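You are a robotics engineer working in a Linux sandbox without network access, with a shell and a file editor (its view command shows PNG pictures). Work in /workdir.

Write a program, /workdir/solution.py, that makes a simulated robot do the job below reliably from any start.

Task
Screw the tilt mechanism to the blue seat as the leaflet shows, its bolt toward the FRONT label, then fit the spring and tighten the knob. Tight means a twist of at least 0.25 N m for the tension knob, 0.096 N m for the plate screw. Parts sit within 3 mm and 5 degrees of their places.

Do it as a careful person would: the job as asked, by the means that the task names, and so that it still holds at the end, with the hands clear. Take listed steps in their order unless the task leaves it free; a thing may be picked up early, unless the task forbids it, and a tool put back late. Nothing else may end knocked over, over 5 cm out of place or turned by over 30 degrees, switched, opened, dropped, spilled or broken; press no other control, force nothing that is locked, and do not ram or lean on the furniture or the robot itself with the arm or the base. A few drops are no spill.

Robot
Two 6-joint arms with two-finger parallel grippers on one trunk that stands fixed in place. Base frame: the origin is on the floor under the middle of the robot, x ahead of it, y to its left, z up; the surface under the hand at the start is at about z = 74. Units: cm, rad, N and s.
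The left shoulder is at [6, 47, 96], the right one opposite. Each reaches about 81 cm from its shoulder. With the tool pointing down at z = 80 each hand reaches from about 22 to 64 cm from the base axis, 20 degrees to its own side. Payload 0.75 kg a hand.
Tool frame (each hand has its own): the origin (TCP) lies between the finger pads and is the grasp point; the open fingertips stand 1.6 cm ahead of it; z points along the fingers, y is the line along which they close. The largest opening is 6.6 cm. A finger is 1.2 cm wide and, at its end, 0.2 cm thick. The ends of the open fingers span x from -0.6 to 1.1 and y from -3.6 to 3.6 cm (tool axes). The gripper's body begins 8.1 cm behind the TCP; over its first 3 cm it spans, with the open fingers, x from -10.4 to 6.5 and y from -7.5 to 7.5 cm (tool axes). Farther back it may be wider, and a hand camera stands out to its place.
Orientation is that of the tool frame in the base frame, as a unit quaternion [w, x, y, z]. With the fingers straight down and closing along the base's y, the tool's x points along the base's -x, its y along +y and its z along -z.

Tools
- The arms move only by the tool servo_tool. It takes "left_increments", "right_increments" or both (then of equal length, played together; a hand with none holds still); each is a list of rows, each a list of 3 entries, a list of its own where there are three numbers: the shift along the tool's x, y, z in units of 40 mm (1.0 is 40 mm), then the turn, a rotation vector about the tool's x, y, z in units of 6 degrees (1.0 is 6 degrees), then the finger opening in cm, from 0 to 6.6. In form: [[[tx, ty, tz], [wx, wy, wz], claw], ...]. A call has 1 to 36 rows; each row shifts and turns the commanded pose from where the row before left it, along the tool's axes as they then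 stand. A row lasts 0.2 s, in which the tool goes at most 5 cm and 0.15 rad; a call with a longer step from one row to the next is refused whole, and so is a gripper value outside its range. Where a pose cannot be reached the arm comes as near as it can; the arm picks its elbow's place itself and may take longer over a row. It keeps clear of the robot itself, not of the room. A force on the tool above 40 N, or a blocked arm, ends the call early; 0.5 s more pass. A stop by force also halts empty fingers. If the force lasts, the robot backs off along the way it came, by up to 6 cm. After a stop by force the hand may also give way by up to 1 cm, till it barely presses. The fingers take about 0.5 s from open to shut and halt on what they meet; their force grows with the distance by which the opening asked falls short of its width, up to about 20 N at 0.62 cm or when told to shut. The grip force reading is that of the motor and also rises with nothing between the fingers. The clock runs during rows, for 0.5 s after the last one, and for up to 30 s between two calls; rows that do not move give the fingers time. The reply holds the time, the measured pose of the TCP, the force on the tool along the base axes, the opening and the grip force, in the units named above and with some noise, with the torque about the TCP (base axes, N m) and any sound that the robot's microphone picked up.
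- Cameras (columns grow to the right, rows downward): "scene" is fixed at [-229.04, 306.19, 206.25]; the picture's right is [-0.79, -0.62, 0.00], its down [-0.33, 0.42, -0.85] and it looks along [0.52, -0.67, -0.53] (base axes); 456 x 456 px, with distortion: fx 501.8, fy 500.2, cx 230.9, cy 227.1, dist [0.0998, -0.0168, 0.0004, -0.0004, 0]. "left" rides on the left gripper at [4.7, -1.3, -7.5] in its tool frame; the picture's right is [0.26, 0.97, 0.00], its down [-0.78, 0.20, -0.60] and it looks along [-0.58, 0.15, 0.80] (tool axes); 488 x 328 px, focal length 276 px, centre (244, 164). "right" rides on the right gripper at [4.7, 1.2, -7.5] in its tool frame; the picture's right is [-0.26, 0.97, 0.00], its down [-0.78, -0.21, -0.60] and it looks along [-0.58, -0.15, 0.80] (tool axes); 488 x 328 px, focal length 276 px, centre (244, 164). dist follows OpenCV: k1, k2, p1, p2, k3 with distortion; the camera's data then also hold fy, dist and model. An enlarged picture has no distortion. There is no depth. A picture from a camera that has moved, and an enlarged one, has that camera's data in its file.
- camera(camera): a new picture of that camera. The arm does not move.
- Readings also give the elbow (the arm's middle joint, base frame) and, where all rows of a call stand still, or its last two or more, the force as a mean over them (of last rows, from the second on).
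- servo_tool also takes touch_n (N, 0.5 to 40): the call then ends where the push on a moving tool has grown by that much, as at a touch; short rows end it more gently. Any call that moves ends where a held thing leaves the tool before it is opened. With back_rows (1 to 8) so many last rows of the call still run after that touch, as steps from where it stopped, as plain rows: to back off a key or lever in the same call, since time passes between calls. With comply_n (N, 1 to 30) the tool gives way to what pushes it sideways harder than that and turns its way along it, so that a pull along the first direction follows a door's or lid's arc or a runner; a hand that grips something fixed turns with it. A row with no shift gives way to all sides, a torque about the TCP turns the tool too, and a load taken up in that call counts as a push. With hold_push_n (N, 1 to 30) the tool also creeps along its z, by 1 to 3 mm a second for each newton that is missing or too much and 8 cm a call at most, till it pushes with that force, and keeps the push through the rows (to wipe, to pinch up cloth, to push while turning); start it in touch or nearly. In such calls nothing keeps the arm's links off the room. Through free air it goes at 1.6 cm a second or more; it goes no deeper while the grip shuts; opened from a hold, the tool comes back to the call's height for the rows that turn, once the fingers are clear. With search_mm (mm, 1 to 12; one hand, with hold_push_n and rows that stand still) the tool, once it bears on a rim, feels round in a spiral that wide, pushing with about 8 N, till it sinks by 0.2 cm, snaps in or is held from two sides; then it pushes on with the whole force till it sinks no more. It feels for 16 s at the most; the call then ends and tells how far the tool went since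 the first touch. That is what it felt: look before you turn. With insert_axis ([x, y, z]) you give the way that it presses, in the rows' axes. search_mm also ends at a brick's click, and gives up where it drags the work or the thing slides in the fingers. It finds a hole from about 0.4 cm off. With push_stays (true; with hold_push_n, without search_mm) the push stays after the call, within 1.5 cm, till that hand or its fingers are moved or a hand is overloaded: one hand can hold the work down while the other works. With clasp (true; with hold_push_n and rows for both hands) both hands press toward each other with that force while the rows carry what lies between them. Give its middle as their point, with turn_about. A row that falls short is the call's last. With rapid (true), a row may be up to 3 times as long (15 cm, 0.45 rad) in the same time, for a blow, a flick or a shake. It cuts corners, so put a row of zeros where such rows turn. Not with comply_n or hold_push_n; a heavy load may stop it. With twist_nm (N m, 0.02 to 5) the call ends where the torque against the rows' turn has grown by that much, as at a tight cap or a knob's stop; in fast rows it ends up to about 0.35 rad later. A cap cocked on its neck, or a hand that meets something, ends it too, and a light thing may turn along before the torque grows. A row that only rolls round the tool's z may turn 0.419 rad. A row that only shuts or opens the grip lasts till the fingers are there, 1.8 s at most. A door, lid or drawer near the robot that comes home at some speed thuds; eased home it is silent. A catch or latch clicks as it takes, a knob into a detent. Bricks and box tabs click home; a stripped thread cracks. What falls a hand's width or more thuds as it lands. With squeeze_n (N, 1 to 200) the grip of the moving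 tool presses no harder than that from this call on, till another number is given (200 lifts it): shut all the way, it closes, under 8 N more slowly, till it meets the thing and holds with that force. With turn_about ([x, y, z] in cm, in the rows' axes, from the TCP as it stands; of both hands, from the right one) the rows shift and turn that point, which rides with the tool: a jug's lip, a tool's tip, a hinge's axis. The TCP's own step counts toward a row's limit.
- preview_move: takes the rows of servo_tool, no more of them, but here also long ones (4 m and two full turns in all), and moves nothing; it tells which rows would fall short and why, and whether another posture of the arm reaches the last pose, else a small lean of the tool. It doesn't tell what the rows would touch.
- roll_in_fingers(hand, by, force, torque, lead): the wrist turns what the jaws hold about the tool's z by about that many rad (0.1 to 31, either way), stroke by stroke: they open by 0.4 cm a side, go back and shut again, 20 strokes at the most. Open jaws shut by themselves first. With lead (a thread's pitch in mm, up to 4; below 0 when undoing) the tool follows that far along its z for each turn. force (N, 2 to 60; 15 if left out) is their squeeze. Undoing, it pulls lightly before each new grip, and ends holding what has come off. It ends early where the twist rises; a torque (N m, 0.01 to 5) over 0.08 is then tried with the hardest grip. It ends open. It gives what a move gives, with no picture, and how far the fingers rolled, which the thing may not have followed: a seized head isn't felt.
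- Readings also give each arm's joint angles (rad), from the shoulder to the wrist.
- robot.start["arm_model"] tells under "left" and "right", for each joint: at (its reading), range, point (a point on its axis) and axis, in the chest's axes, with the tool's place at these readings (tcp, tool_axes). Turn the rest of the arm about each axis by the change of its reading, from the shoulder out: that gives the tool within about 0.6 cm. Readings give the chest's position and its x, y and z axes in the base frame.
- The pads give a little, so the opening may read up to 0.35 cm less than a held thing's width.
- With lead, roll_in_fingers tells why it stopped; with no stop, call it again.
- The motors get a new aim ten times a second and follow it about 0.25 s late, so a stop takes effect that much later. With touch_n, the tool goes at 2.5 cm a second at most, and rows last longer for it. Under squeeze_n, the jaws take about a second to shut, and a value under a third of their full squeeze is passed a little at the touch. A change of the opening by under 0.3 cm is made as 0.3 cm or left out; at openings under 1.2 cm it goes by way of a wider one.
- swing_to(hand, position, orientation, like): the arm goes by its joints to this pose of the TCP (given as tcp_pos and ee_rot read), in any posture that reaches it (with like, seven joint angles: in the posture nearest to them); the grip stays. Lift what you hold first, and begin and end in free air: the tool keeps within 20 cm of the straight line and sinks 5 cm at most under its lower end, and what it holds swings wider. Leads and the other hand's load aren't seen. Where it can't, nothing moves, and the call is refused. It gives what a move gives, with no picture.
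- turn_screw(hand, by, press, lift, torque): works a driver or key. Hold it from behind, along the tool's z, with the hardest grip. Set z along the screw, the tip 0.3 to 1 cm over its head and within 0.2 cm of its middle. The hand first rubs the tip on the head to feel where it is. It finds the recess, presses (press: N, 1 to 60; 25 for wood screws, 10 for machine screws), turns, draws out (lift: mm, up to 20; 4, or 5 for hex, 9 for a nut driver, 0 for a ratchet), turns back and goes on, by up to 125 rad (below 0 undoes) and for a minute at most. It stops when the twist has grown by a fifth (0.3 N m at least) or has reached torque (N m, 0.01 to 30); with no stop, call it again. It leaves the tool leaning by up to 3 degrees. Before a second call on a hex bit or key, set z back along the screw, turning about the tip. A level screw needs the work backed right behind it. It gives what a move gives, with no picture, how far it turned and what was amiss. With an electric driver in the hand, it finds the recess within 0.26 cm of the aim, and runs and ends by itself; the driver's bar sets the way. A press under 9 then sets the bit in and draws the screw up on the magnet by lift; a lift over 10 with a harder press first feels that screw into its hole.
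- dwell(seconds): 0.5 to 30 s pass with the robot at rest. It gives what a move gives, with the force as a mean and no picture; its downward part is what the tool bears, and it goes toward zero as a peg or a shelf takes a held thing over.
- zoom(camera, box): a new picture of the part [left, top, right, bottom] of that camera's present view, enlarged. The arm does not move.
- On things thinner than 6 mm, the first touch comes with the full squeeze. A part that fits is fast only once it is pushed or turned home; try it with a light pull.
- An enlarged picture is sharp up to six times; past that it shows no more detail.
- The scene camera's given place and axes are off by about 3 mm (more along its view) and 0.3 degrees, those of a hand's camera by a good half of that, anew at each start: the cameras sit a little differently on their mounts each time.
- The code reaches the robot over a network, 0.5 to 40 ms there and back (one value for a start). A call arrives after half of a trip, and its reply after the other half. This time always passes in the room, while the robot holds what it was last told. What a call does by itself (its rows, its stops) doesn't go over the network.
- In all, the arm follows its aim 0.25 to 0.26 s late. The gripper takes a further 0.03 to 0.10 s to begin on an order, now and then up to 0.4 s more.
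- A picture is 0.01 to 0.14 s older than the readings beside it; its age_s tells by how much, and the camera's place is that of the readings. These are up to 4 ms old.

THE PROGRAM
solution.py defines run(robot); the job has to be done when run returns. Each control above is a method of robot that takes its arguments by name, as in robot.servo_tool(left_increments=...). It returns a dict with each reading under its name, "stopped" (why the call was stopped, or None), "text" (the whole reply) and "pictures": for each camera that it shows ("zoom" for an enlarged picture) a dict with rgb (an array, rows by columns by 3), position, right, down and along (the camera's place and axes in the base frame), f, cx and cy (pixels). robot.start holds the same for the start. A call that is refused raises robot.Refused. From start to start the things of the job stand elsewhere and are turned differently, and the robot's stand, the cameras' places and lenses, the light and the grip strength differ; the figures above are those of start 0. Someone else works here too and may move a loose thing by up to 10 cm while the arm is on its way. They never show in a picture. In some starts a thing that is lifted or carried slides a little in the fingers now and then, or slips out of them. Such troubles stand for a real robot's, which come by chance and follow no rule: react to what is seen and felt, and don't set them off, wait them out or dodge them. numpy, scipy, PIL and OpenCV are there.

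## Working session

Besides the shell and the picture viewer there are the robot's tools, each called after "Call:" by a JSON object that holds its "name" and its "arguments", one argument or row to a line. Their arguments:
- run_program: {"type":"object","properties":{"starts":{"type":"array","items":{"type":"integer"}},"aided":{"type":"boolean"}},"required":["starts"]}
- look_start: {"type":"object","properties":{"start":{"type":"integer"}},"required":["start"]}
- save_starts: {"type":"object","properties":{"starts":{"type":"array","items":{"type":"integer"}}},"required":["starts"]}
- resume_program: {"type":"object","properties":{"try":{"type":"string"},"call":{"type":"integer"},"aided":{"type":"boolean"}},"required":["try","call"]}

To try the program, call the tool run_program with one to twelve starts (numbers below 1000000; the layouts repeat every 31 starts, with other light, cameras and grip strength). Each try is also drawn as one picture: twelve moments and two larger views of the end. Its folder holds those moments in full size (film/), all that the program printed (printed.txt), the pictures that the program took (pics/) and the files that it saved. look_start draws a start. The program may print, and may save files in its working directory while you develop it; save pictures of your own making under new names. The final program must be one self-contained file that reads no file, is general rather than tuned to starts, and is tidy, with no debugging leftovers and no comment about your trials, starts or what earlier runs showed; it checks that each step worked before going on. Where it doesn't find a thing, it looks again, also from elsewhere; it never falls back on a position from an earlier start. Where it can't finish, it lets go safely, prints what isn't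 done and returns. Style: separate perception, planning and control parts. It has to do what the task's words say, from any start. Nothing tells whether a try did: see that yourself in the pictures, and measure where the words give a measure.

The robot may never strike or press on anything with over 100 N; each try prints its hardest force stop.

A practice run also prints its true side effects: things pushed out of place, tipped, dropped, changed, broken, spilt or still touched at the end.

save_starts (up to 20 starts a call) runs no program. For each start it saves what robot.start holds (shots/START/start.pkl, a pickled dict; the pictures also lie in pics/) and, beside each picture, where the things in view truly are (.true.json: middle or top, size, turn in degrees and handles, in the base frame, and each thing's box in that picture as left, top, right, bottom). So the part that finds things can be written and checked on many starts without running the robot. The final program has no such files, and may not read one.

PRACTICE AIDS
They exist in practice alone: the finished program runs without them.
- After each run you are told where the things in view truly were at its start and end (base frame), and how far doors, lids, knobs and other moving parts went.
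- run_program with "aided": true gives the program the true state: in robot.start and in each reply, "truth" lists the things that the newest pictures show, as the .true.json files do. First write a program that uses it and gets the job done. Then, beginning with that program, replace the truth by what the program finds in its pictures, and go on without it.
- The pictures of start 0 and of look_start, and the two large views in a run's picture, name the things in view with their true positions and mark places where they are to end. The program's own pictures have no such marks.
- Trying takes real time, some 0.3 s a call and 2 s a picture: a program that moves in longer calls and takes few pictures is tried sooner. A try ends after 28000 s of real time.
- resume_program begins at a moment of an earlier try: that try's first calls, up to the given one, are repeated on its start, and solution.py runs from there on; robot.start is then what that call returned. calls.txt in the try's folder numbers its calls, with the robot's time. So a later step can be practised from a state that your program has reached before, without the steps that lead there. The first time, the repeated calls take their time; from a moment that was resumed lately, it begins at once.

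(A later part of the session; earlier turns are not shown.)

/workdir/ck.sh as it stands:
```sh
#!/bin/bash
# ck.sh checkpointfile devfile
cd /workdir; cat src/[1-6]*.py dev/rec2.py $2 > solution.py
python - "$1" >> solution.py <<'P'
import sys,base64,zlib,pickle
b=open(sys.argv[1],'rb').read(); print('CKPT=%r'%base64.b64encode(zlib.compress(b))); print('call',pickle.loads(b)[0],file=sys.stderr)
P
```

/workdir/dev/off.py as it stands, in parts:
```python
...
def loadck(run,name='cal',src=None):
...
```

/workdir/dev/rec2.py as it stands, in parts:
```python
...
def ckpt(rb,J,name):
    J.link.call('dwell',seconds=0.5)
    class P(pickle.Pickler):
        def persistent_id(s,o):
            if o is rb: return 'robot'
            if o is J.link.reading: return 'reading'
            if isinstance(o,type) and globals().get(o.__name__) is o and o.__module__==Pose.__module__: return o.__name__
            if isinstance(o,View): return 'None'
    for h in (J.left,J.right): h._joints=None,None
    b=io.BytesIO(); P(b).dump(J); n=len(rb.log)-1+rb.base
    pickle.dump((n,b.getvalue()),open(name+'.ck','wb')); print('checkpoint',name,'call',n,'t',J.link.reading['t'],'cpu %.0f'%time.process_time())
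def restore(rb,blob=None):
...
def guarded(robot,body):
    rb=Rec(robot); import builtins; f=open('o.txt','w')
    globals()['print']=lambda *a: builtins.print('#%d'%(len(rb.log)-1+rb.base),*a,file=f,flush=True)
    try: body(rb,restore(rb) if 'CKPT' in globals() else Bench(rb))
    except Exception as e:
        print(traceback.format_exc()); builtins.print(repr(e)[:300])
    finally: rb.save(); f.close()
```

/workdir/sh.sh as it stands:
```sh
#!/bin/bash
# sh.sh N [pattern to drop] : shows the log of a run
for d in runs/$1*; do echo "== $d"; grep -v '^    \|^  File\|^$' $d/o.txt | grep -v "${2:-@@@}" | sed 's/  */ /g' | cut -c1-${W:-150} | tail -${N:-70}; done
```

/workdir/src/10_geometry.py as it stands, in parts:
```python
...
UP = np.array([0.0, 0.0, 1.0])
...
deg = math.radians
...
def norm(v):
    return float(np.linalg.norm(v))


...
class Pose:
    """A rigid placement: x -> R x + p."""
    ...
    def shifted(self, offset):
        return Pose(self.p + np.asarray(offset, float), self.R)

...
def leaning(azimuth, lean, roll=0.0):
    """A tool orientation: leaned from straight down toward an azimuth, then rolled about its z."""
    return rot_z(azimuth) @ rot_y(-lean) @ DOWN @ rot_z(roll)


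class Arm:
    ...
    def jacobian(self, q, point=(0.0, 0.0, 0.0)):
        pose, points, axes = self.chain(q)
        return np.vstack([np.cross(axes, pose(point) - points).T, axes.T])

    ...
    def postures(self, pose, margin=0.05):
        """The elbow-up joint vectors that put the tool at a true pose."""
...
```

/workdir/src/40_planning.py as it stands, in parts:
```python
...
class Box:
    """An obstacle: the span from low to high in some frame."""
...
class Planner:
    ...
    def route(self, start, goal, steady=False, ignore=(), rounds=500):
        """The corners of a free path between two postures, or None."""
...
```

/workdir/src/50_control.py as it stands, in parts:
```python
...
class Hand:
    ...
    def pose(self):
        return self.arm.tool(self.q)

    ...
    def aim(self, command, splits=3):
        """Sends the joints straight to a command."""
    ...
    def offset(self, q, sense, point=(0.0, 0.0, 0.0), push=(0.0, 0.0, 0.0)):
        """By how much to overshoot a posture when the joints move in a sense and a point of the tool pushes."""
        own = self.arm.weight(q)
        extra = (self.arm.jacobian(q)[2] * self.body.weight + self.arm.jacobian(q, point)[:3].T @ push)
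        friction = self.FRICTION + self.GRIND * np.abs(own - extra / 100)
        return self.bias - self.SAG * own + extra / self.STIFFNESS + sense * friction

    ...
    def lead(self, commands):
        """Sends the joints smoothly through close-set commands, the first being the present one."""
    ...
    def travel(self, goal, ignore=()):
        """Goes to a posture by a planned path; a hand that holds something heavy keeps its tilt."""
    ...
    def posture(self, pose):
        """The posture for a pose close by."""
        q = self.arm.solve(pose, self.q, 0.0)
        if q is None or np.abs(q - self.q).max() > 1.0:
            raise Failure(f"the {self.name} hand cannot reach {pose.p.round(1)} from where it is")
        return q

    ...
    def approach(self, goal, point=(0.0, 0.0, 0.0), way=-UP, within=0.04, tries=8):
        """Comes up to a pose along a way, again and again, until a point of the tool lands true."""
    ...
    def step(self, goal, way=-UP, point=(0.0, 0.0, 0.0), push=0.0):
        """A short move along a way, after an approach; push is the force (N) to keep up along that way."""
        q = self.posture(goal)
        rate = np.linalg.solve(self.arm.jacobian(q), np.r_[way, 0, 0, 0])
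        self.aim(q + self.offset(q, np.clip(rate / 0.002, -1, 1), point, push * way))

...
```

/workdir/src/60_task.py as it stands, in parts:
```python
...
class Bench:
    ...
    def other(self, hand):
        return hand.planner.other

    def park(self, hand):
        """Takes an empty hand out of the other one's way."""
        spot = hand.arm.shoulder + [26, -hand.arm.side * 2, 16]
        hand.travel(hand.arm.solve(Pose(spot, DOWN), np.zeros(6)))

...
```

Call:
{"name": "run_program", "arguments": {
  "starts": [0,1,2,3,5,6]
}}

```text
start 0: the program ran to its end; ended at 604 s after 554 calls; force stops 0; side effects: none; picture: runs/064_start0/film.png
truly, at the start (base frame, cm): blue typist seat middle [47.0, 3.5, 76.9], turned -90.0 degrees; tilt mechanism middle [47.9, 42.5, 78.9], turned -103.0 degrees; tension knob middle [41.6, -31.6, 76.4], turned -64.0 degrees; plate screw middle [33.4, -34.1, 76.2], turned -84.0 degrees; electric cross screwdriver middle [53.2, -35.9, 89.9], turned -114.0 degrees; way bar (green end pushed in: it drives in; red: o middle [52.7, -35.7, 84.8], slid to 0.5 (shut -0.5, open 0.5); cross screwdriver middle [56.6, -28.3, 84.1], turned -114.0 degrees; screw block middle [32.9, -28.9, 75.0], turned -84.0 degrees; tool block middle [54.9, -32.0, 77.5], turned -114.0 degrees
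truly, at the end (base frame, cm): blue typist seat middle [47.0, 3.5, 76.9], turned -90.0 degrees; tilt mechanism middle [52.3, 3.4, 84.7], turned -90.0 degrees; tension spring middle [50.9, -18.2, 76.0], turned -159.0 degrees; tension knob middle [41.6, -31.6, 76.4], turned -64.0 degrees; plate screw middle [39.4, -6.9, 80.1], turned -68.0 degrees; cross screwdriver middle [56.6, -28.3, 84.1], turned -114.0 degrees; screw block middle [32.7, -29.0, 75.0], turned -83.0 degrees; electric cross screwdriver middle [53.2, -35.9, 89.9], turned -114.0 degrees; tool block middle [54.9, -32.0, 77.5], turned -114.0 degrees; leaflet middle [79.0, -4.1, 87.3], turned -93.0 degrees
truly, parts that move: way bar (green end pushed in: it drives in; red: o slides from -5 (shut) to 5 (open) mm: 5 at the start, 5 to 5 on the way, 5 at the end; electric cross screwdriver shaft turns from 0 (shut) to 360 (open) degrees: 0 at the start, 0 to 0 on the way, 0 at the end

start 1: the program ran to its end; ended at 894 s after 854 calls; force stops 0; side effects: none; picture: runs/064_start1/film.png
truly, at the start (base frame, cm): blue typist seat middle [60.9, 6.3, 76.9], turned -92.0 degrees; tilt mechanism middle [54.2, 43.3, 78.9], turned -78.0 degrees; tension spring middle [52.6, -24.7, 76.0], turned -123.0 degrees; tension knob middle [51.4, -33.5, 76.4], turned -80.0 degrees; plate screw middle [41.3, -18.5, 76.2], turned -80.0 degrees; plate screw middle [41.9, -21.9, 76.2], turned -80.0 degrees; plate screw middle [42.5, -25.4, 76.2], turned -80.0 degrees; plate screw middle [43.1, -28.8, 76.2], turned -80.0 degrees; screw block middle [42.2, -23.7, 75.0], turned -80.0 degrees; cross screwdriver middle [61.9, -27.0, 84.1], turned -79.0 degrees; electric cross screwdriver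 middle [63.4, -35.3, 89.9], turned -79.0 degrees; way bar (green end pushed in: it drives in; red: o middle [62.9, -35.3, 84.8], slid to 0.5 (shut -0.5, open 0.5); tool block middle [62.7, -31.1, 77.5], turned -79.0 degrees; electric cross screwdriver shaft middle [63.4, -35.2, 79.5], turned to 0.0 degrees (shut 0.0, open 360.0)
truly, at the end (base frame, cm): blue typist seat middle [60.9, 6.3, 76.9], turned -92.0 degrees; tilt mechanism middle [66.3, 6.2, 84.7], turned -92.0 degrees; tension spring middle [52.6, -24.7, 76.0], turned -123.0 degrees; tension knob middle [51.4, -33.5, 76.4], turned -80.0 degrees; plate screw middle [41.3, -18.6, 76.2], turned -80.0 degrees; plate screw middle [41.9, -22.0, 76.2], turned -80.0 degrees; screw block middle [42.2, -23.7, 75.0], turned -80.0 degrees; cross screwdriver middle [61.9, -27.0, 84.1], turned -79.0 degrees; tool block middle [62.7, -31.1, 77.5], turned -79.0 degrees; way bar (green end pushed in: it drives in; red: o middle [62.9, -35.3, 84.8], slid to 0.5 (shut -0.5, open 0.5); electric cross screwdriver middle [63.4, -35.3, 89.9], turned -79.0 degrees
truly, parts that move: way bar (green end pushed in: it drives in; red: o slides from -5 (shut) to 5 (open) mm: 5 at the start, 5 to 5 on the way, 5 at the end; electric cross screwdriver shaft turns from 0 (shut) to 360 (open) degrees: 0 at the start, 0 to 0 on the way, 0 at the end
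Failure('a screw is out of reach')

start 2: the program ran to its end; ended at 841 s after 823 calls; force stops 0; side effects: none; picture: runs/064_start2/film.png
truly, at the start (base frame, cm): blue typist seat middle [52.2, 5.0, 76.9], turned 93.0 degrees; tilt mechanism middle [53.1, 44.4, 78.9], turned -20.0 degrees; tension spring middle [49.4, -20.3, 76.0], turned -72.0 degrees; tension knob middle [43.7, -30.5, 76.4], turned -48.0 degrees; electric cross screwdriver middle [63.5, -34.6, 89.9], turned -89.0 degrees; screw block middle [33.9, -26.8, 75.0], turned -93.0 degrees; cross screwdriver middle [63.4, -26.3, 84.1], turned -89.0 degrees; way bar (green end pushed in: it drives in; red: o middle [63.0, -34.7, 84.8], slid to 0.5 (shut -0.5, open 0.5); electric cross screwdriver shaft middle [63.6, -34.6, 79.5], turned to 0.0 degrees (shut 0.0, open 360.0); tool block middle [63.5, -30.4, 77.5], turned -89.0 degrees
truly, at the end (base frame, cm): blue typist seat middle [52.1, 5.0, 76.9], turned 93.0 degrees; tilt mechanism middle [46.8, 4.6, 84.7], turned 93.0 degrees; tension knob middle [43.7, -30.5, 76.4], turned -48.0 degrees; plate screw middle [45.2, -5.9, 80.1], turned -94.0 degrees; screw block middle [33.6, -27.1, 75.0], turned -94.0 degrees; electric cross screwdriver middle [63.5, -34.6, 89.9], turned -89.0 degrees; tool block middle [63.5, -30.4, 77.5], turned -89.0 degrees
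truly, parts that move: way bar (green end pushed in: it drives in; red: o slides from -5 (shut) to 5 (open) mm: 5 at the start, 5 to 5 on the way, 5 at the end; electric cross screwdriver shaft turns from 0 (shut) to 360 (open) degrees: 0 at the start, 0 to 0 on the way, 0 at the end

start 3: the program ran to its end; ended at 317 s after 274 calls; force stops 0; side effects: none; picture: runs/064_start3/film.png
truly, at the start (base frame, cm): blue typist seat middle [56.9, 4.7, 76.9], turned -90.0 degrees; tilt mechanism middle [55.3, 44.5, 78.9], turned 8.0 degrees; tension spring middle [57.0, -18.2, 76.0], turned -67.0 degrees; tension knob middle [61.0, -26.9, 76.4], turned -73.0 degrees; plate screw middle [44.1, -23.4, 76.2], turned -88.0 degrees; plate screw middle [44.3, -26.9, 76.2], turned -88.0 degrees; plate screw middle [44.4, -30.4, 76.2], turned -88.0 degrees; plate screw middle [44.5, -33.9, 76.2], turned -88.0 degrees; screw block middle [44.3, -28.6, 75.0], turned -88.0 degrees; cross screwdriver middle [71.9, -25.5, 84.1], turned -72.0 degrees; electric cross screwdriver middle [74.5, -33.5, 89.9], turned -72.0 degrees; way bar (green end pushed in: it drives in; red: o middle [74.0, -33.6, 84.8], slid to 0.5 (shut -0.5, open 0.5); tool block middle [73.2, -29.4, 77.5], turned -72.0 degrees; electric cross screwdriver shaft middle [74.5, -33.4, 79.5], turned to 0.0 degrees (shut 0.0, open 360.0)
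truly, at the end (base frame, cm): blue typist seat middle [56.9, 4.7, 76.9], turned -90.0 degrees; tilt mechanism middle [62.3, 4.7, 84.7], turned -90.0 degrees; tension spring middle [57.0, -18.2, 76.0], turned -67.0 degrees; tension knob middle [61.0, -26.9, 76.4], turned -73.0 degrees; plate screw middle [44.1, -23.4, 76.2], turned -88.0 degrees; plate screw middle [44.3, -26.9, 76.2], turned -88.0 degrees; plate screw middle [44.4, -30.4, 76.2], turned -88.0 degrees; plate screw middle [44.5, -33.9, 76.2], turned -88.0 degrees; electric cross screwdriver middle [74.5, -33.5, 89.9], turned -72.0 degrees; way bar (green end pushed in: it drives in; red: o middle [74.0, -33.6, 84.8], slid to 0.5 (shut -0.5, open 0.5); electric cross screwdriver shaft middle [74.5, -33.4, 79.5], turned to 0.0 degrees (shut 0.0, open 360.0); cross screwdriver middle [71.9, -25.5, 84.1], turned -72.0 degrees; tool block middle [73.2, -29.4, 77.5], turned -72.0 degrees; screw block middle [44.3, -28.6, 75.0], turned -88.0 degrees
truly, parts that move: way bar (green end pushed in: it drives in; red: o slides from -5 (shut) to 5 (open) mm: 5 at the start, 5 to 5 on the way, 5 at the end; electric cross screwdriver shaft turns from 0 (shut) to 360 (open) degrees: 0 at the start, 0 to 0 on the way, 0 at the end
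Bumped('right hand: stopped (right hand): the arm was blocked; the commanded pose is now the measured one')

start 5: the program ran to its end; ended at 576 s after 531 calls; force stops 0; side effects: none; picture: runs/064_start5/film.png
truly, at the start (base frame, cm): blue typist seat middle [46.4, 5.0, 76.9], turned -91.0 degrees; tilt mechanism middle [47.5, 38.5, 78.9], turned -96.0 degrees; tension spring middle [47.2, -16.9, 76.0], turned 78.0 degrees; tension knob middle [35.9, -35.6, 76.4], turned -99.0 degrees; electric cross screwdriver middle [56.6, -32.3, 89.9], turned -98.0 degrees; way bar (green end pushed in: it drives in; red: o middle [56.2, -32.2, 84.8], slid to 0.5 (shut -0.5, open 0.5); cross screwdriver middle [58.0, -24.0, 84.1], turned -98.0 degrees; tool block middle [57.4, -28.1, 77.5], turned -98.0 degrees
truly, at the end (base frame, cm): blue typist seat middle [46.4, 4.9, 76.9], turned -91.0 degrees; tilt mechanism middle [51.7, 4.9, 84.7], turned -91.0 degrees; tension knob middle [35.9, -35.6, 76.4], turned -99.0 degrees; plate screw middle [38.7, -5.4, 80.1], turned -91.0 degrees; screw block middle [28.7, -22.8, 75.0], turned -90.0 degrees; cross screwdriver middle [58.0, -24.0, 84.1], turned -98.0 degrees; tool block middle [57.4, -28.1, 77.5], turned -98.0 degrees; leaflet middle [77.5, 5.0, 87.3], turned -90.0 degrees
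truly, parts that move: way bar (green end pushed in: it drives in; red: o slides from -5 (shut) to 5 (open) mm: 5 at the start, 5 to 5 on the way, 5 at the end; electric cross screwdriver shaft turns from 0 (shut) to 360 (open) degrees: 0 at the start, 0 to 0 on the way, 0 at the end

start 6: the program ran to its end; ended at 542 s after 489 calls; force stops 0; side effects: none; picture: runs/064_start6/film.png
truly, at the start (base frame, cm): blue typist seat middle [50.8, 4.8, 76.9], turned -89.0 degrees; tilt mechanism middle [52.9, 41.7, 78.9], turned -98.0 degrees; tension spring middle [50.5, -23.8, 76.0], turned -104.0 degrees; tension knob middle [47.9, -33.3, 76.4], turned -115.0 degrees; plate screw middle [34.2, -19.0, 76.2], turned -91.0 degrees; plate screw middle [34.1, -22.5, 76.2], turned -91.0 degrees; plate screw middle [34.0, -26.0, 76.2], turned -91.0 degrees; plate screw middle [34.0, -29.5, 76.2], turned -91.0 degrees; screw block middle [34.1, -24.3, 75.0], turned -91.0 degrees; cross screwdriver middle [61.3, -23.6, 84.1], turned -61.0 degrees; electric cross screwdriver middle [65.2, -31.0, 89.9], turned -61.0 degrees; way bar (green end pushed in: it drives in; red: o middle [64.8, -31.2, 84.8], slid to 0.5 (shut -0.5, open 0.5); tool block middle [63.3, -27.2, 77.5], turned -61.0 degrees; electric cross screwdriver shaft middle [65.3, -31.0, 79.5], turned to 0.0 degrees (shut 0.0, open 360.0)
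truly, at the end (base frame, cm): blue typist seat middle [50.7, 4.9, 76.9], turned -89.0 degrees; tilt mechanism middle [56.0, 5.0, 84.7], turned -89.0 degrees; tension knob middle [47.9, -33.3, 76.4], turned -115.0 degrees; plate screw middle [43.3, -5.7, 80.1], turned -88.0 degrees; screw block middle [33.4, -24.6, 75.0], turned -91.0 degrees; cross screwdriver middle [61.3, -23.6, 84.1], turned -61.0 degrees; tool block middle [63.3, -27.2, 77.5], turned -61.0 degrees; electric cross screwdriver middle [65.2, -31.0, 89.9], turned -61.0 degrees
truly, parts that move: way bar (green end pushed in: it drives in; red: o slides from -5 (shut) to 5 (open) mm: 5 at the start, 5 to 5 on the way, 5 at the end; electric cross screwdriver shaft turns from 0 (shut) to 360 (open) degrees: 0 at the start, 0 to 0 on the way, 0 at the end
```

```bash
cd /workdir; ls runs | tail -6; for d in runs/06[4-9]*; do echo == $d; grep "checkpoint\|MISS\|hand:\|Fail\|Error\|stands\|lies" $d/o.txt | sed 's/  */ /g' | cut -c1-90 | sed 's/MISS \(.....\).*/M\1/; s/checkpoint/CK/' | tr '\n' ';'; echo; done
```

```text
064_start0
064_start1
064_start2
064_start3
064_start5
064_start6
== runs/064_start0
#103 CK cal call 103 t 123.4 cpu 15;#138 lies [-0.023 -0.285 0.032] 0.0014220306262218152;#153 M0.294;#197 M0.303;#237 M0.209;#273 M0.138;#274 CK mech call 274 t 317.9 cpu 31;#317 CK right call 317 t 369.6 cpu 39;#362 stands 3 [39.586 -6.309 81.1 ];#406 stands 1 [54.338 14.874 81.1 ];#465 stands 0 [54.544 -6.124 81.1 ];#511 stands 2 [39.279 14.689 81.1 ];#553 stands 3 [39.546 -6.269 81.1 ];#554 CK screws call 554 t 604.2 cpu 51;
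== runs/064_start1
#99 CK cal call 99 t 118.9 cpu 15;#142 lies [ 0.239 -0.47 1.013] 0.005343962425947035;#158 M7.712;#198 M5.425;#238 M4.528;#274 M1.425;#314 M0.555;#353 M0.357;#395 M0.368;#457 M0.382;#501 M0.236;#547 M0.151;#548 CK mech call 548 t 594.6 cpu 46;#573 CK right call 573 t 626.1 cpu 51;#625 stands 3 [53.684 -3.699 81.1 ];#669 stands 1 [69.167 16.947 81.1 ];#797 stands 3 [53.664 -3.719 81.1 ];#845 stands 2 [54.173 17.313 81.1 ]; raise Failure("a screw is out of reach");<run_path>.Failure: a screw is out of reach;
== runs/064_start2
#113 CK cal call 113 t 133.6 cpu 14;#151 lies [-0.339 -0.144 0.308] -0.008407968067063232;#189 M6.209;#224 M4.342;#264 M1.765;#299 M1.259;#343 M0.475;#387 M0.235;#430 M0.183;#462 M0.591;#511 M0.180;#512 CK mech call 512 t 529.5 cpu 51;#538 CK right call 538 t 564.3 cpu 56;#584 stands 1 [45.041 -5.77 81.1 ];#631 stands 0 [43.734 15.233 81.1 ];#680 stands 1 [45.021 -5.75 81.1 ];#725 stands 3 [58.708 16.124 81.1 ];#776 stands 2 [59.935 -4.899 81.1 ];#820 stands 1 [44.961 -5.73 81.1 ];#821 CK screws call 821 t 840.5 cpu 68;
== runs/064_start3
#100 CK cal call 100 t 120.6 cpu 14;#142 lies [ 0.216 -0.257 -0.05 ] 0.008393873541831631;#158 M0.250;#212 M0.179;#267 M0.146;#268 CK mech call 268 t 309.2 cpu 28; raise kind(f"{self.name} hand: {reply['stopped']}");<run_path>.Bumped: right hand: stopped (right hand): the arm was blocked; the commanded po;
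== runs/064_start5
#109 CK cal call 109 t 131.7 cpu 15;#143 lies [-0.155 -0.187 -0.001] 0.0019010483006822732;#159 M0.307;#205 M0.491;#249 M0.199;#282 M0.082;#283 CK mech call 283 t 321.9 cpu 31;#310 CK right call 310 t 356.0 cpu 37;#351 stands 3 [38.578 -5.474 81.1 ];#395 stands 1 [54.069 15.196 81.1 ];#441 stands 0 [53.534 -5.799 81.1 ];#489 stands 2 [39.053 15.501 81.1 ];#530 stands 3 [38.618 -5.494 81.1 ];#531 CK screws call 531 t 576.1 cpu 49;
== runs/064_start6
#101 CK cal call 101 t 126.7 cpu 15;#135 lies [ 0.081 -0.036 0.03 ] 0.0035777432306427492;#151 M0.089;#152 CK mech call 152 t 201.8 cpu 24;#177 CK right call 177 t 233.3 cpu 29;#217 stands 3 [43.219 -5.976 81.1 ];#264 stands 1 [57.972 15.258 81.1 ];#310 stands 3 [43.179 -5.916 81.1 ];#360 stands 2 [42.953 15.202 81.1 ];#434 stands 0 [58.038 -5.761 81.1 ];#485 stands 3 [43.079 -5.736 81.1 ];#486 CK screws call 486 t 541.8 cpu 43;
```

```bash
cd /workdir; grep -h "sink\|bring" runs/064_start[126]/o.txt | sed 's/  */ /g' | cut -c1-120 | head -48; grep -h "^#[0-9]* \[" runs/064_start*/o.txt | grep -v "79.8" | cut -c1-100; grep -h "head 0" runs/064*/o.txt | awk '{print $3}' | sort | tr '\n' ' '; tail -22 runs/064_start3/o.txt | grep -v "^    " | cut -c1-120
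```

```text
#577 bring right 3 1.118049868721854 [ 0.227 0.393 -0.891] [ 0.321 0.321 -0.891] -0.45399049973954675
#616 sink 3 hole-nut [0.05 0.045] [ 0.02 -0.032 0.573] [ 0.012 -0.103 -0.784]
#627 bring left 1 2.3967335595528603 [ 0.435 -0.435 -0.788] [ 0.533 -0.308 -0.788] -0.6156614753256583
#660 sink 1 hole-nut [ 0.144 -0.027] [0.013 0.036 0.598] [ 0.028 0.06 -0.48 ]
#675 bring right 3 1.0922651556099061 [ 0.454 0. -0.891] [ 0.321 0.321 -0.891] -0.45399049973954675
#699 sink 3 hole-nut [0.05 0.045] [-0.038 0.003 0.52 ] [0.076 0.143 0.218]
#715 sink 3 hole-nut [0.05 0.045] [-0.004 0.009 0.607] [0.169 0.186 0.193]
#731 sink 3 hole-nut [0.05 0.045] [ 0.026 -0.024 0.576] [0.14 0.079 0.198]
#747 sink 3 hole-nut [0.05 0.045] [-0.05 -0.004 0.591] [0.167 0.217 0.219]
#759 sink 3 hole-nut [0.05 0.045] [ 0.011 -0.017 0.552] [0.171 0.121 0.174]
#775 sink 3 hole-nut [0.05 0.045] [ 0. -0.04 0.566] [0.062 0.057 0.171]
#789 sink 3 hole-nut [0.05 0.045] [ 0.033 -0.026 0.492] [-0.099 0.01 -0.667]
#799 bring left 2 2.1117060989643903 [ 0.435 -0.435 -0.788] [ 0.308 -0.533 -0.788] -0.6156614753256583
#836 sink 2 hole-nut [0.146 0.042] [ 0.019 -0.037 0.592] [-0.087 -0.044 -0.657]
 if self.bring(right, head, station if k in remote else k):
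 File "solution.py", line 1657, in bring
#542 bring right 1 0.2113657710755566 [ 0. 0. -1.] [ 0. 0. -1.] 0.0
#575 sink 1 hole-nut [ 0.004 -0.164] [-0.031 -0.005 0.554] [-0.009 0.012 -0.615]
#586 bring left 0 0.9996622302494234 [ 0.321 -0.321 -0.891] [ 0.227 -0.393 -0.891] -0.45399049973954675
#622 sink 0 hole-nut [-0.065 -0.168] [0.022 0.008 0.583] [ 0.019 0.054 -0.649]
#637 bring right 1 0.22303681566884592 [ 0. 0. -1.] [ 0. 0. -1.] 0.0
#672 sink 1 hole-nut [ 0.004 -0.164] [0.039 0.019 0.6 ] [-0.052 0.072 -0.747]
#682 bring left 3 0.959669007180092 [ 0.321 -0.321 -0.891] [ 0.321 -0.321 -0.891] -0.45399049973954675
#715 sink 3 hole-nut [-0.068 -0.119] [-0.031 -0.03 0.603] [-0.021 0.072 -0.693]
#731 bring right 2 2.0465311668216266 [ 0.435 -0.435 -0.788] [ 0.435 0.435 -0.788] -0.6156614753256583
#767 sink 2 hole-nut [ 0.001 -0.115] [ 0.05 -0.021 0.621] [-0.098 0.018 -0.62 ]
#780 bring right 1 0.22582122411089503 [ 0. 0. -1.] [ 0. 0. -1.] 0.0
#812 sink 1 hole-nut [ 0.004 -0.164] [ 0.027 -0.021 0.638] [-0.129 0.023 -0.656]
#180 bring right 3 0.19955777028929844 [ 0. 0. -1.] [ 0. 0. -1.] 0.0
#208 sink 3 hole-nut [ 0.073 -0.01 ] [ 0.013 -0.02 0.611] [-0.033 -0.003 -0.745]
#219 bring left 1 0.8880520569782562 [ 0.227 -0.393 -0.891] [ 0.393 -0.227 -0.891] -0.45399049973954675
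#255 sink 1 hole-nut [-0.016 0.052] [0.012 0.025 0.571] [ 0.023 0.011 -0.696]
#271 bring right 3 0.21144309436883138 [ 0. 0. -1.] [ 0. 0. -1.] 0.0
#302 sink 3 hole-nut [ 0.073 -0.01 ] [0.005 0.007 0.518] [-0.077 0.038 -0.755]
#313 bring left 2 0.9363374162879385 [ 0.227 -0.393 -0.891] [ 0.393 -0.227 -0.891] -0.45399049973954675
#351 sink 2 hole-nut [-0.015 -0.011] [-0.01 -0.029 0.526] [ 0.007 0.128 -0.638]
#366 bring right 0 1.4881589797605528 [ 0. 0.454 -0.891] [ 0.321 0.321 -0.891] -0.45399049973954675
#397 sink 0 hole-nut [0.072 0.053] [-0.03 -0.017 0.578] [0.172 0.091 0.23 ]
#407 sink 0 hole-nut [0.072 0.053] [-0.013 0.01 0.52 ] [0.117 0.017 0.216]
#425 sink 0 hole-nut [0.072 0.053] [-0.022 -0.042 0.543] [-0.068 -0.065 -0.658]
#440 bring right 3 0.21338420652000117 [ 0. 0. -1.] [ 0. 0. -1.] 0.0
#476 sink 3 hole-nut [ 0.073 -0.01 ] [-0.019 0.043 0.619] [-0.012 -0.077 -0.686]
#317 [99.   0.2  0.1  0.4] [ 0.5 99.   1.2  0.1] 3 [1, 0, 2, 3]
#573 [99.   1.3  0.1  1.1] [99.  99.  99.   0.5] 3 [1, 2, 0, 3]
#538 [ 0.1  0.5 99.   0.3] [ 1.9  0.1  0.9 99. ] 1 [0, 3, 2, 1]
#310 [99.   0.2  0.1  0.2] [ 0.4 99.   1.5  0.1] 3 [1, 0, 2, 3]
#177 [99.   0.2  0.1  0.5] [ 0.8 99.   1.9  0.1] 3 [1, 2, 0, 3]
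0.60 0.69 0.73 0.74 0.74 0.75 0.76 0.76 0.78 0.78 0.79 0.80 0.81 0.82 0.83 0.83 0.84 0.85 0.87 0.88 0.88 0.88 0.89 0.89 0.89 0.90 0.90 0.92 0.93 0.95 0.95 0.96 0.96 0.96 0.96 0.97 0.97 0.97 0.97 0.97 0.97 0.97 0.97 0.97 0.98 0.98 0.98   File "solution.py", line 1287, in survey
  File "solution.py", line 1272, in watch
  File "solution.py", line 1130, in travel
  File "solution.py", line 1099, in move
  File "solution.py", line 1060, in aim
  File "solution.py", line 1044, in _check
<run_path>.Bumped: right hand: stopped (right hand): the arm was blocked; the commanded pose is now the measured one

#273 real 251 s, 274 calls
```

```bash
cd /workdir; python - <<'E'
exec(open('dev/off.py').read())
J,V,L=loadck('runs/064_start3','mech')
for i in range(268,274):
    n,kw,o=L[i]; print(i,n,kw.get('hand'),np.round(kw.get('position',[0]),1),np.round(kw.get('like',[0]),2),o.get('right_tcp_pos'),o.get('right_joint angles'),o.get('right_force'),o.get('right_elbow'))
im=cv2.imread('runs/064_start3/film.png'); cv2.imwrite('m1.png',im[600:])
E
grep -h "^#[0-9]* at\|gap 0\|gap 1" runs/064_start[16]/o.txt | sed 's/  */ /g' | paste - - 
```

```text
268 dwell None [0] [0] [32.36, -48.7, 111.87] [-0.082, -0.309, 0.0, 1.696, 0.024, 1.737, -0.058] [0.9, 1.0, 0.4] [2.58, -46.71, 126.4]
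269 swing_to left [ 52.1  17.8 103.2] [0.53 0.42 0.   1.12 0.09 1.25 1.51] [32.36, -48.69, 111.88] [-0.082, -0.309, 0.0, 1.696, 0.024, 1.737, -0.058] [0.6, -0.2, 0.1] [2.58, -46.71, 126.4]
270 swing_to left [ 46.   36.8 109.6] [0.24 0.04 0.   1.41 0.03 1.47 0.73] [32.35, -48.69, 111.88] [-0.082, -0.309, 0.0, 1.696, 0.024, 1.737, -0.058] [1.4, 0.0, -0.2] [2.58, -46.71, 126.4]
271 swing_to left [ 32.6  49.3 112.2] [-0.06 -0.33  0.    1.71 -0.03  1.69 -0.04] [32.34, -48.69, 111.88] [-0.082, -0.309, 0.0, 1.696, 0.024, 1.737, -0.058] [1.3, -0.4, -0.2] [2.58, -46.71, 126.4]
272 swing_to right [ 51.3 -49.1 112. ] [-0.2   0.21  0.    1.14  0.36  1.61  1.4 ] [51.11, -49.02, 111.28] [-0.199, 0.22, 0.0, 1.155, 0.354, 1.613, 1.403] [-4.1, 1.1, -2.1] [18.11, -49.39, 124.0]
273 swing_to right [ 66.  -53.5 106.4] [-0.32  0.74  0.    0.6   0.7   1.48  2.86] [64.63, -52.37, 105.3] [-0.297, 0.7, 0.0, 0.686, 0.648, 1.503, 2.693] [8.7, -2.5, 0.5] [28.81, -54.0, 115.09]
#588 at [ 0.032 -0.147 -0.08 ]	#589 gap 0.96 [ 0.106 -0.013 -0.028]
#641 at [ 0.018 0.109 -0.053]	#642 gap 0.96 [-0.053 -0.019 -0.036]
#684 at [-0.079 -0.159 -0.094]	#685 gap 0.96 [ 0. -0.135 -0.122]
#815 at [-0.052 0.019 -0.02 ]	#816 gap 0.96 [-0.025 0.034 -0.056]
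#189 at [-0.005 0.025 -0.03 ]	#190 gap 0.96 [-0.06 -0.009 -0.103]
#231 at [0.007 0.018 0.066]	#232 gap 0.96 [ 0. 0.02 -0.024]
#280 at [-0.015 -0.072 -0.042]	#281 gap 0.96 [-0.03 0. -0.072]
#325 at [-0.02 0.006 -0.015]	#326 gap 0.96 [-0.011 0.008 -0.052]
#377 at [ 0.004 0.034 -0.004]	#378 gap 0.96 [ 0.005 0.002 -0.033]
#457 at [ 0.08 -0.04 -0.023]	#458 gap 0.96 [ 0.043 -0.049 -0.05 ]
```

View /workdir/m1.png

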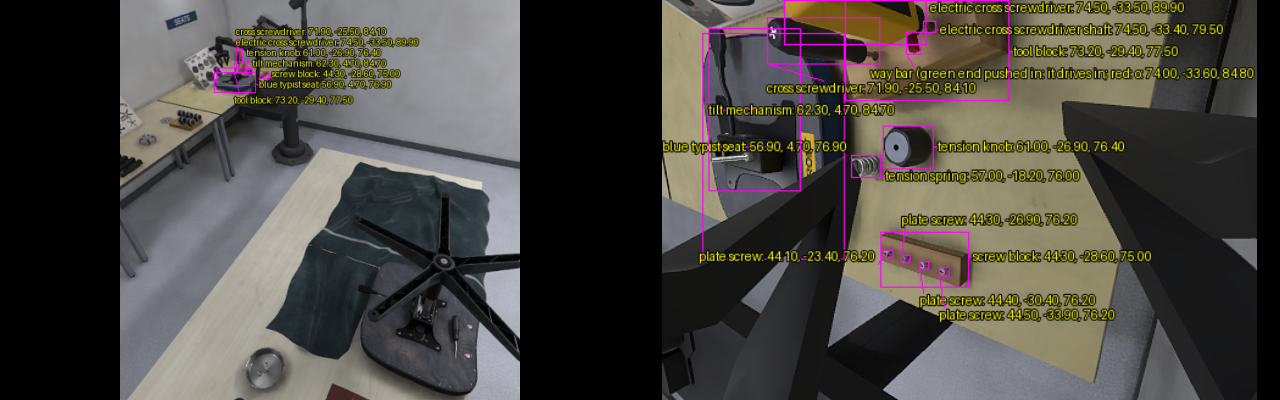

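```bash
cd /workdir; cat > dev/e35.py <<'E'
def body(rb,J):
    J.obstacles['wall']=[Box([-50,-300,0],[300,-61,300])]
    res={}
    for h,pts in ((J.right,[((43,-6,85),0,0,(0,0,3)),((54,-4,85),27,0,(0,0,3)),((66,-5,86),46,0,(0,0,3)),((55,-6,88),73,180,(-14.5,0,4.4))]),(J.left,[((45,15,88),0,0,(0,0,3)),((66,16,90),38,0,(0,0,3)),((60,16,90),73,180,(-18,0,5.5))])):
        J.park(J.other(h))
        for p,lean,roll,tip in pts:
            p=np.array(p,float); tip=np.array(tip,float); d=p-h.arm.shoulder; R=leaning(math.atan2(d[1],d[0])+0.25,deg(lean),deg(roll))
            goal=Pose(p-R@tip,R); qs=h.arm.postures(goal,0.03)
            if not qs: print('no',p,lean); continue
            q=min(qs,key=lambda q:np.abs(q[3:]).sum())
            if h.planner.route(h.q,q) is None: print('no route',p,lean); continue
            h.travel(q)
            for v in 'ABCDABCD':
                n0=len(rb.log); a=h.approach(goal,tip,within=0.05,tries=5); n=len(rb.log)-n0; p0=h.pose(tip); out=[]
                q0=h.posture(goal); c0=h.command.copy(); qm=h.q.copy()
                lever=np.linalg.norm(h.arm.jacobian(q0,tip)[:3],axis=0)
                for dz in (0.5,1.0):
                    g=goal.shifted(-dz*UP); q1=h.posture(g); big=np.abs(q1-q0)*lever>0.08*dz
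                    if v=='A': h.step(g)
                    elif v=='B': h.aim(c0+q1-q0)
                    else:
                        c=np.where(big,c0+q1-q0,qm+h.offset(qm,0)-h.bias)
                        h.aim(c) if v=='C' else h.lead([h.command,c])
                    e=h.pose(tip)-p0+dz*UP; out.append(e); res.setdefault(v,[]).append(norm(e[:2]))
                print(h.name[0],lean,v,'n%d a%.2f'%(n,a),out[0].round(2),out[1].round(2),big*1)
    for v in res: print(v,np.round([np.mean(res[v][::2]),np.mean(res[v][1::2]),np.max(res[v][::2]),np.max(res[v])],3))
def run(robot): guarded(robot,body)
E
./ck.sh runs/064_start6/cal.ck dev/e35.py
```

```text
call 101
```

Call:
{"name": "resume_program", "arguments": {
  "try": "064_start6",
  "call": 101
}}

```text
start 6: the program ran to its end; ended at 411 s after 333 calls; force stops 0; side effects: none; picture: runs/065_start6/film.png
truly, at the start (base frame, cm): blue typist seat middle [50.8, 4.8, 76.9], turned -89.0 degrees; tilt mechanism middle [52.9, 41.7, 78.9], turned -98.0 degrees; tension spring middle [50.5, -23.8, 76.0], turned -104.0 degrees; tension knob middle [47.9, -33.3, 76.4], turned -115.0 degrees; plate screw middle [34.2, -19.0, 76.2], turned -91.0 degrees; plate screw middle [34.1, -22.5, 76.2], turned -91.0 degrees; plate screw middle [34.0, -26.0, 76.2], turned -91.0 degrees; plate screw middle [34.0, -29.5, 76.2], turned -91.0 degrees; screw block middle [34.1, -24.3, 75.0], turned -91.0 degrees; cross screwdriver middle [61.3, -23.6, 84.1], turned -61.0 degrees; electric cross screwdriver middle [65.2, -31.0, 89.9], turned -61.0 degrees; way bar (green end pushed in: it drives in; red: o middle [64.8, -31.2, 84.8], slid to 0.5 (shut -0.5, open 0.5); tool block middle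 [63.3, -27.2, 77.5], turned -61.0 degrees; electric cross screwdriver shaft middle [65.3, -31.0, 79.5], turned to 0.0 degrees (shut 0.0, open 360.0)
truly, at the end (base frame, cm): blue typist seat middle [50.8, 4.8, 76.9], turned -89.0 degrees; tilt mechanism middle [52.9, 41.7, 78.9], turned -98.0 degrees; tension spring middle [50.5, -23.8, 76.0], turned -104.0 degrees; tension knob middle [47.9, -33.3, 76.4], turned -115.0 degrees; plate screw middle [34.2, -19.0, 76.2], turned -91.0 degrees; plate screw middle [34.1, -22.5, 76.2], turned -91.0 degrees; leaflet middle [86.9, 4.2, 87.3], turned -92.0 degrees; screw block middle [34.1, -24.3, 75.0], turned -91.0 degrees
truly, parts that move: way bar (green end pushed in: it drives in; red: o slides from -5 (shut) to 5 (open) mm: 5 at the start, 5 to 5 on the way, 5 at the end; electric cross screwdriver shaft turns from 0 (shut) to 360 (open) degrees: 0 at the start, 0 to 0 on the way, 0 at the end
```

```bash
cd /workdir; ./sh.sh 065 | cut -d' ' -f2-
```

```text
runs/065_start6
r 0 A n4 a0.03 [ 0.03 0.03 -0.04] [-0.02 0.02 -0.05] [0 1 1 0 1 0]
r 0 B n4 a0.04 [-0.04 -0.02 0.01] [0.01 0.02 0. ] [0 1 1 0 1 0]
r 0 C n2 a0.04 [-0.01 0.02 -0.01] [ 0. -0. 0.01] [0 1 1 0 1 0]
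r 0 D n2 a0.04 [0.02 0.04 0.04] [-0.06 -0.09 -0.17] [0 1 1 0 1 0]
r 0 A n2 a0.03 [-0.01 -0.01 0. ] [ 0.03 -0.04 -0.05] [0 1 1 0 1 0]
r 0 B n6 a0.03 [-0.01 0. 0.02] [ 0.02 0.04 -0.01] [0 1 1 0 1 0]
r 0 C n2 a0.01 [ 0.04 -0.02 0. ] [ 0. -0.06 -0.06] [0 1 1 0 1 0]
r 0 D n2 a0.04 [-0.02 -0.04 -0.05] [-0.05 -0.06 0.01] [0 1 1 0 1 0]
r 27 A n4 a0.04 [-0. -0.07 -0.07] [ 0.07 -0.07 -0.07] [0 1 1 0 1 0]
r 27 B n2 a0.02 [ 0.02 -0.05 0.05] [ 0. -0.08 0.08] [0 1 1 0 1 0]
r 27 C n2 a0.02 [ 0.01 -0.05 -0.02] [ 0.04 -0.02 -0.05] [0 1 1 0 1 0]
r 27 D n2 a0.04 [ 0.01 -0.05 -0.07] [ 0.04 -0.08 -0.06] [0 1 1 0 1 0]
r 27 A n6 a0.05 [ 0.09 -0.03 -0.03] [ 0.02 -0.07 -0.12] [0 1 1 0 1 0]
r 27 B n4 a0.04 [-0.1 0.02 0.02] [-0.04 0.02 -0.01] [0 1 1 0 1 0]
r 27 C n4 a0.04 [-0.03 -0.03 0.03] [-0.01 -0.06 0.08] [0 1 1 0 1 0]
r 27 D n4 a0.02 [-0.1 -0.1 -0.35] [-0.04 -0.11 -0.21] [0 1 1 0 1 0]
r 46 A n2 a0.05 [-0.07 -0.02 -0.12] [-0.08 -0.09 -0.23] [0 1 1 1 1 0]
r 46 B n2 a0.04 [ 0.01 -0.03 0.03] [ 0.01 -0.09 -0.03] [0 1 1 1 1 0]
r 46 C n4 a0.03 [ 0.01 -0.06 -0.08] [ 0.01 -0.04 -0.08] [0 1 1 1 1 0]
r 46 D n6 a0.03 [ 0.1 -0.1 -0.04] [ 0.01 -0.13 -0.23] [0 1 1 1 1 0]
r 46 A n2 a0.02 [ 0.01 -0.08 0.08] [-0.01 -0.04 -0.09] [0 1 1 1 1 0]
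r 46 B n4 a0.05 [ 0.03 0.01 -0.01] [ 0.06 0.01 -0.02] [0 1 1 1 1 0]
r 46 C n2 a0.05 [ 0.03 -0.08 -0.1 ] [-0.14 0.04 -0.13] [0 1 1 1 1 0]
r 46 D n2 a0.02 [ 0.02 -0.04 -0.21] [ 0.16 -0.04 -0. ] [0 1 1 1 1 0]
r 73 A n4 a0.02 [-0.09 0.18 0.06] [-0.03 0.14 0.04] [0 1 1 1 1 1]
r 73 B n6 a0.02 [-0.01 -0.12 0.01] [ 0.14 -0.19 -0.01] [0 1 1 1 1 1]
r 73 C n6 a0.05 [ 0. 0.01 -0.02] [-0.08 0.05 0.02] [0 1 1 1 1 1]
r 73 D n2 a0.02 [ 0.08 -0.03 0. ] [-0.15 -0.06 0. ] [0 1 1 1 1 1]
r 73 A n4 a0.05 [ 0.07 -0.08 0.04] [ 0.01 -0.13 -0.01] [0 1 1 1 1 1]
r 73 B n2 a0.03 [-0.01 -0.01 0.05] [-0.06 -0.08 0.05] [0 1 1 1 1 1]
r 73 C n8 a0.03 [ 0. -0.07 -0.06] [-0.22 -0.08 -0.2 ] [0 1 1 1 1 1]
r 73 D n10 a0.10 [0.07 0.04 0.04] [ 0.11 -0. 0.08] [0 1 1 1 1 1]
l 0 A n2 a0.03 [-0.01 0.01 -0.01] [-0.03 0.05 -0. ] [0 1 1 0 1 0]
l 0 B n4 a0.02 [ 0.05 0.03 -0.06] [0.02 0.05 0.01] [0 1 1 0 1 0]
l 0 C n2 a0.05 [ 0.07 -0.01 0.01] [ 0.04 0. -0.04] [0 1 1 0 1 0]
l 0 D n2 a0.01 [ 0.02 -0.01 -0.12] [ 0.01 0.01 -0.01] [0 1 1 0 1 0]
l 0 A n2 a0.03 [ 0.03 -0.05 0.03] [ 0.06 -0.06 0.04] [0 1 1 0 1 0]
l 0 B n6 a0.04 [0.05 0. 0.03] [0.02 0.04 0.1 ] [0 1 1 0 1 0]
l 0 C n2 a0.04 [-0.02 0.05 -0.05] [-0.01 0.03 -0.05] [0 1 1 0 1 0]
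l 0 D n2 a0.04 [-0.07 0.08 -0.02] [0.02 0. 0.02] [0 1 1 0 1 0]
l 38 A n6 a0.02 [-0.03 0. -0.03] [-0.08 0.04 -0.02] [0 1 1 1 1 0]
l 38 B n2 a0.03 [-0.01 -0.05 0. ] [-0.06 -0.03 -0.06] [0 1 1 1 1 0]
l 38 C n2 a0.04 [-0.08 -0.04 -0.01] [-0.02 0.06 -0.01] [0 1 1 1 1 0]
l 38 D n2 a0.04 [-0.06 -0.03 -0.21] [ 0.01 0.03 -0.02] [0 1 1 1 1 0]
l 38 A n2 a0.04 [-0.01 -0.07 -0.12] [-0.05 -0.07 0.03] [0 1 1 1 1 0]
l 38 B n2 a0.03 [-0. -0.09 0.03] [-0.02 -0.07 -0.08] [0 1 1 1 1 0]
l 38 C n2 a0.01 [-0.04 -0.06 -0.12] [-0.07 0.04 -0.19] [0 1 1 1 1 0]
l 38 D n2 a0.01 [-0.02 -0.08 -0.09] [-0.07 0.18 -0.44] [0 1 1 1 1 0]
l 73 A n4 a0.01 [ 0.03 -0.05 -0.03] [-0. 0.01 0.05] [0 1 1 1 0 1]
l 73 B n4 a0.05 [ 0.02 0.05 -0.01] [0. 0.09 0.05] [0 1 1 1 0 1]
l 73 C n4 a0.04 [-0.01 0.08 -0.02] [-0.08 0.03 0.06] [0 1 1 1 0 1]
l 73 D n10 a0.07 [0.05 0.01 0.07] [ 0.05 0.03 -0.06] [0 1 1 1 0 1]
l 73 A n8 a0.04 [-0.04 -0.1 -0.1 ] [-0.05 -0.06 -0.12] [0 1 1 1 0 1]
l 73 B n4 a0.04 [0.01 0.07 0.04] [-0.01 0.03 -0. ] [0 1 1 1 0 1]
l 73 C n4 a0.05 [ 0.03 0.02 -0.02] [-0.03 0.07 -0.01] [0 1 1 1 0 1]
l 73 D n6 a0.04 [ 0.04 -0.02 -0.02] [0.03 0.08 0.07] [0 1 1 1 0 1]
A [0.073 0.078 0.2 0.2 ]
B [0.054 0.073 0.118 0.233]
C [0.057 0.077 0.087 0.232]
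D [0.072 0.097 0.144 0.192]
real 152 s, 334 calls
```

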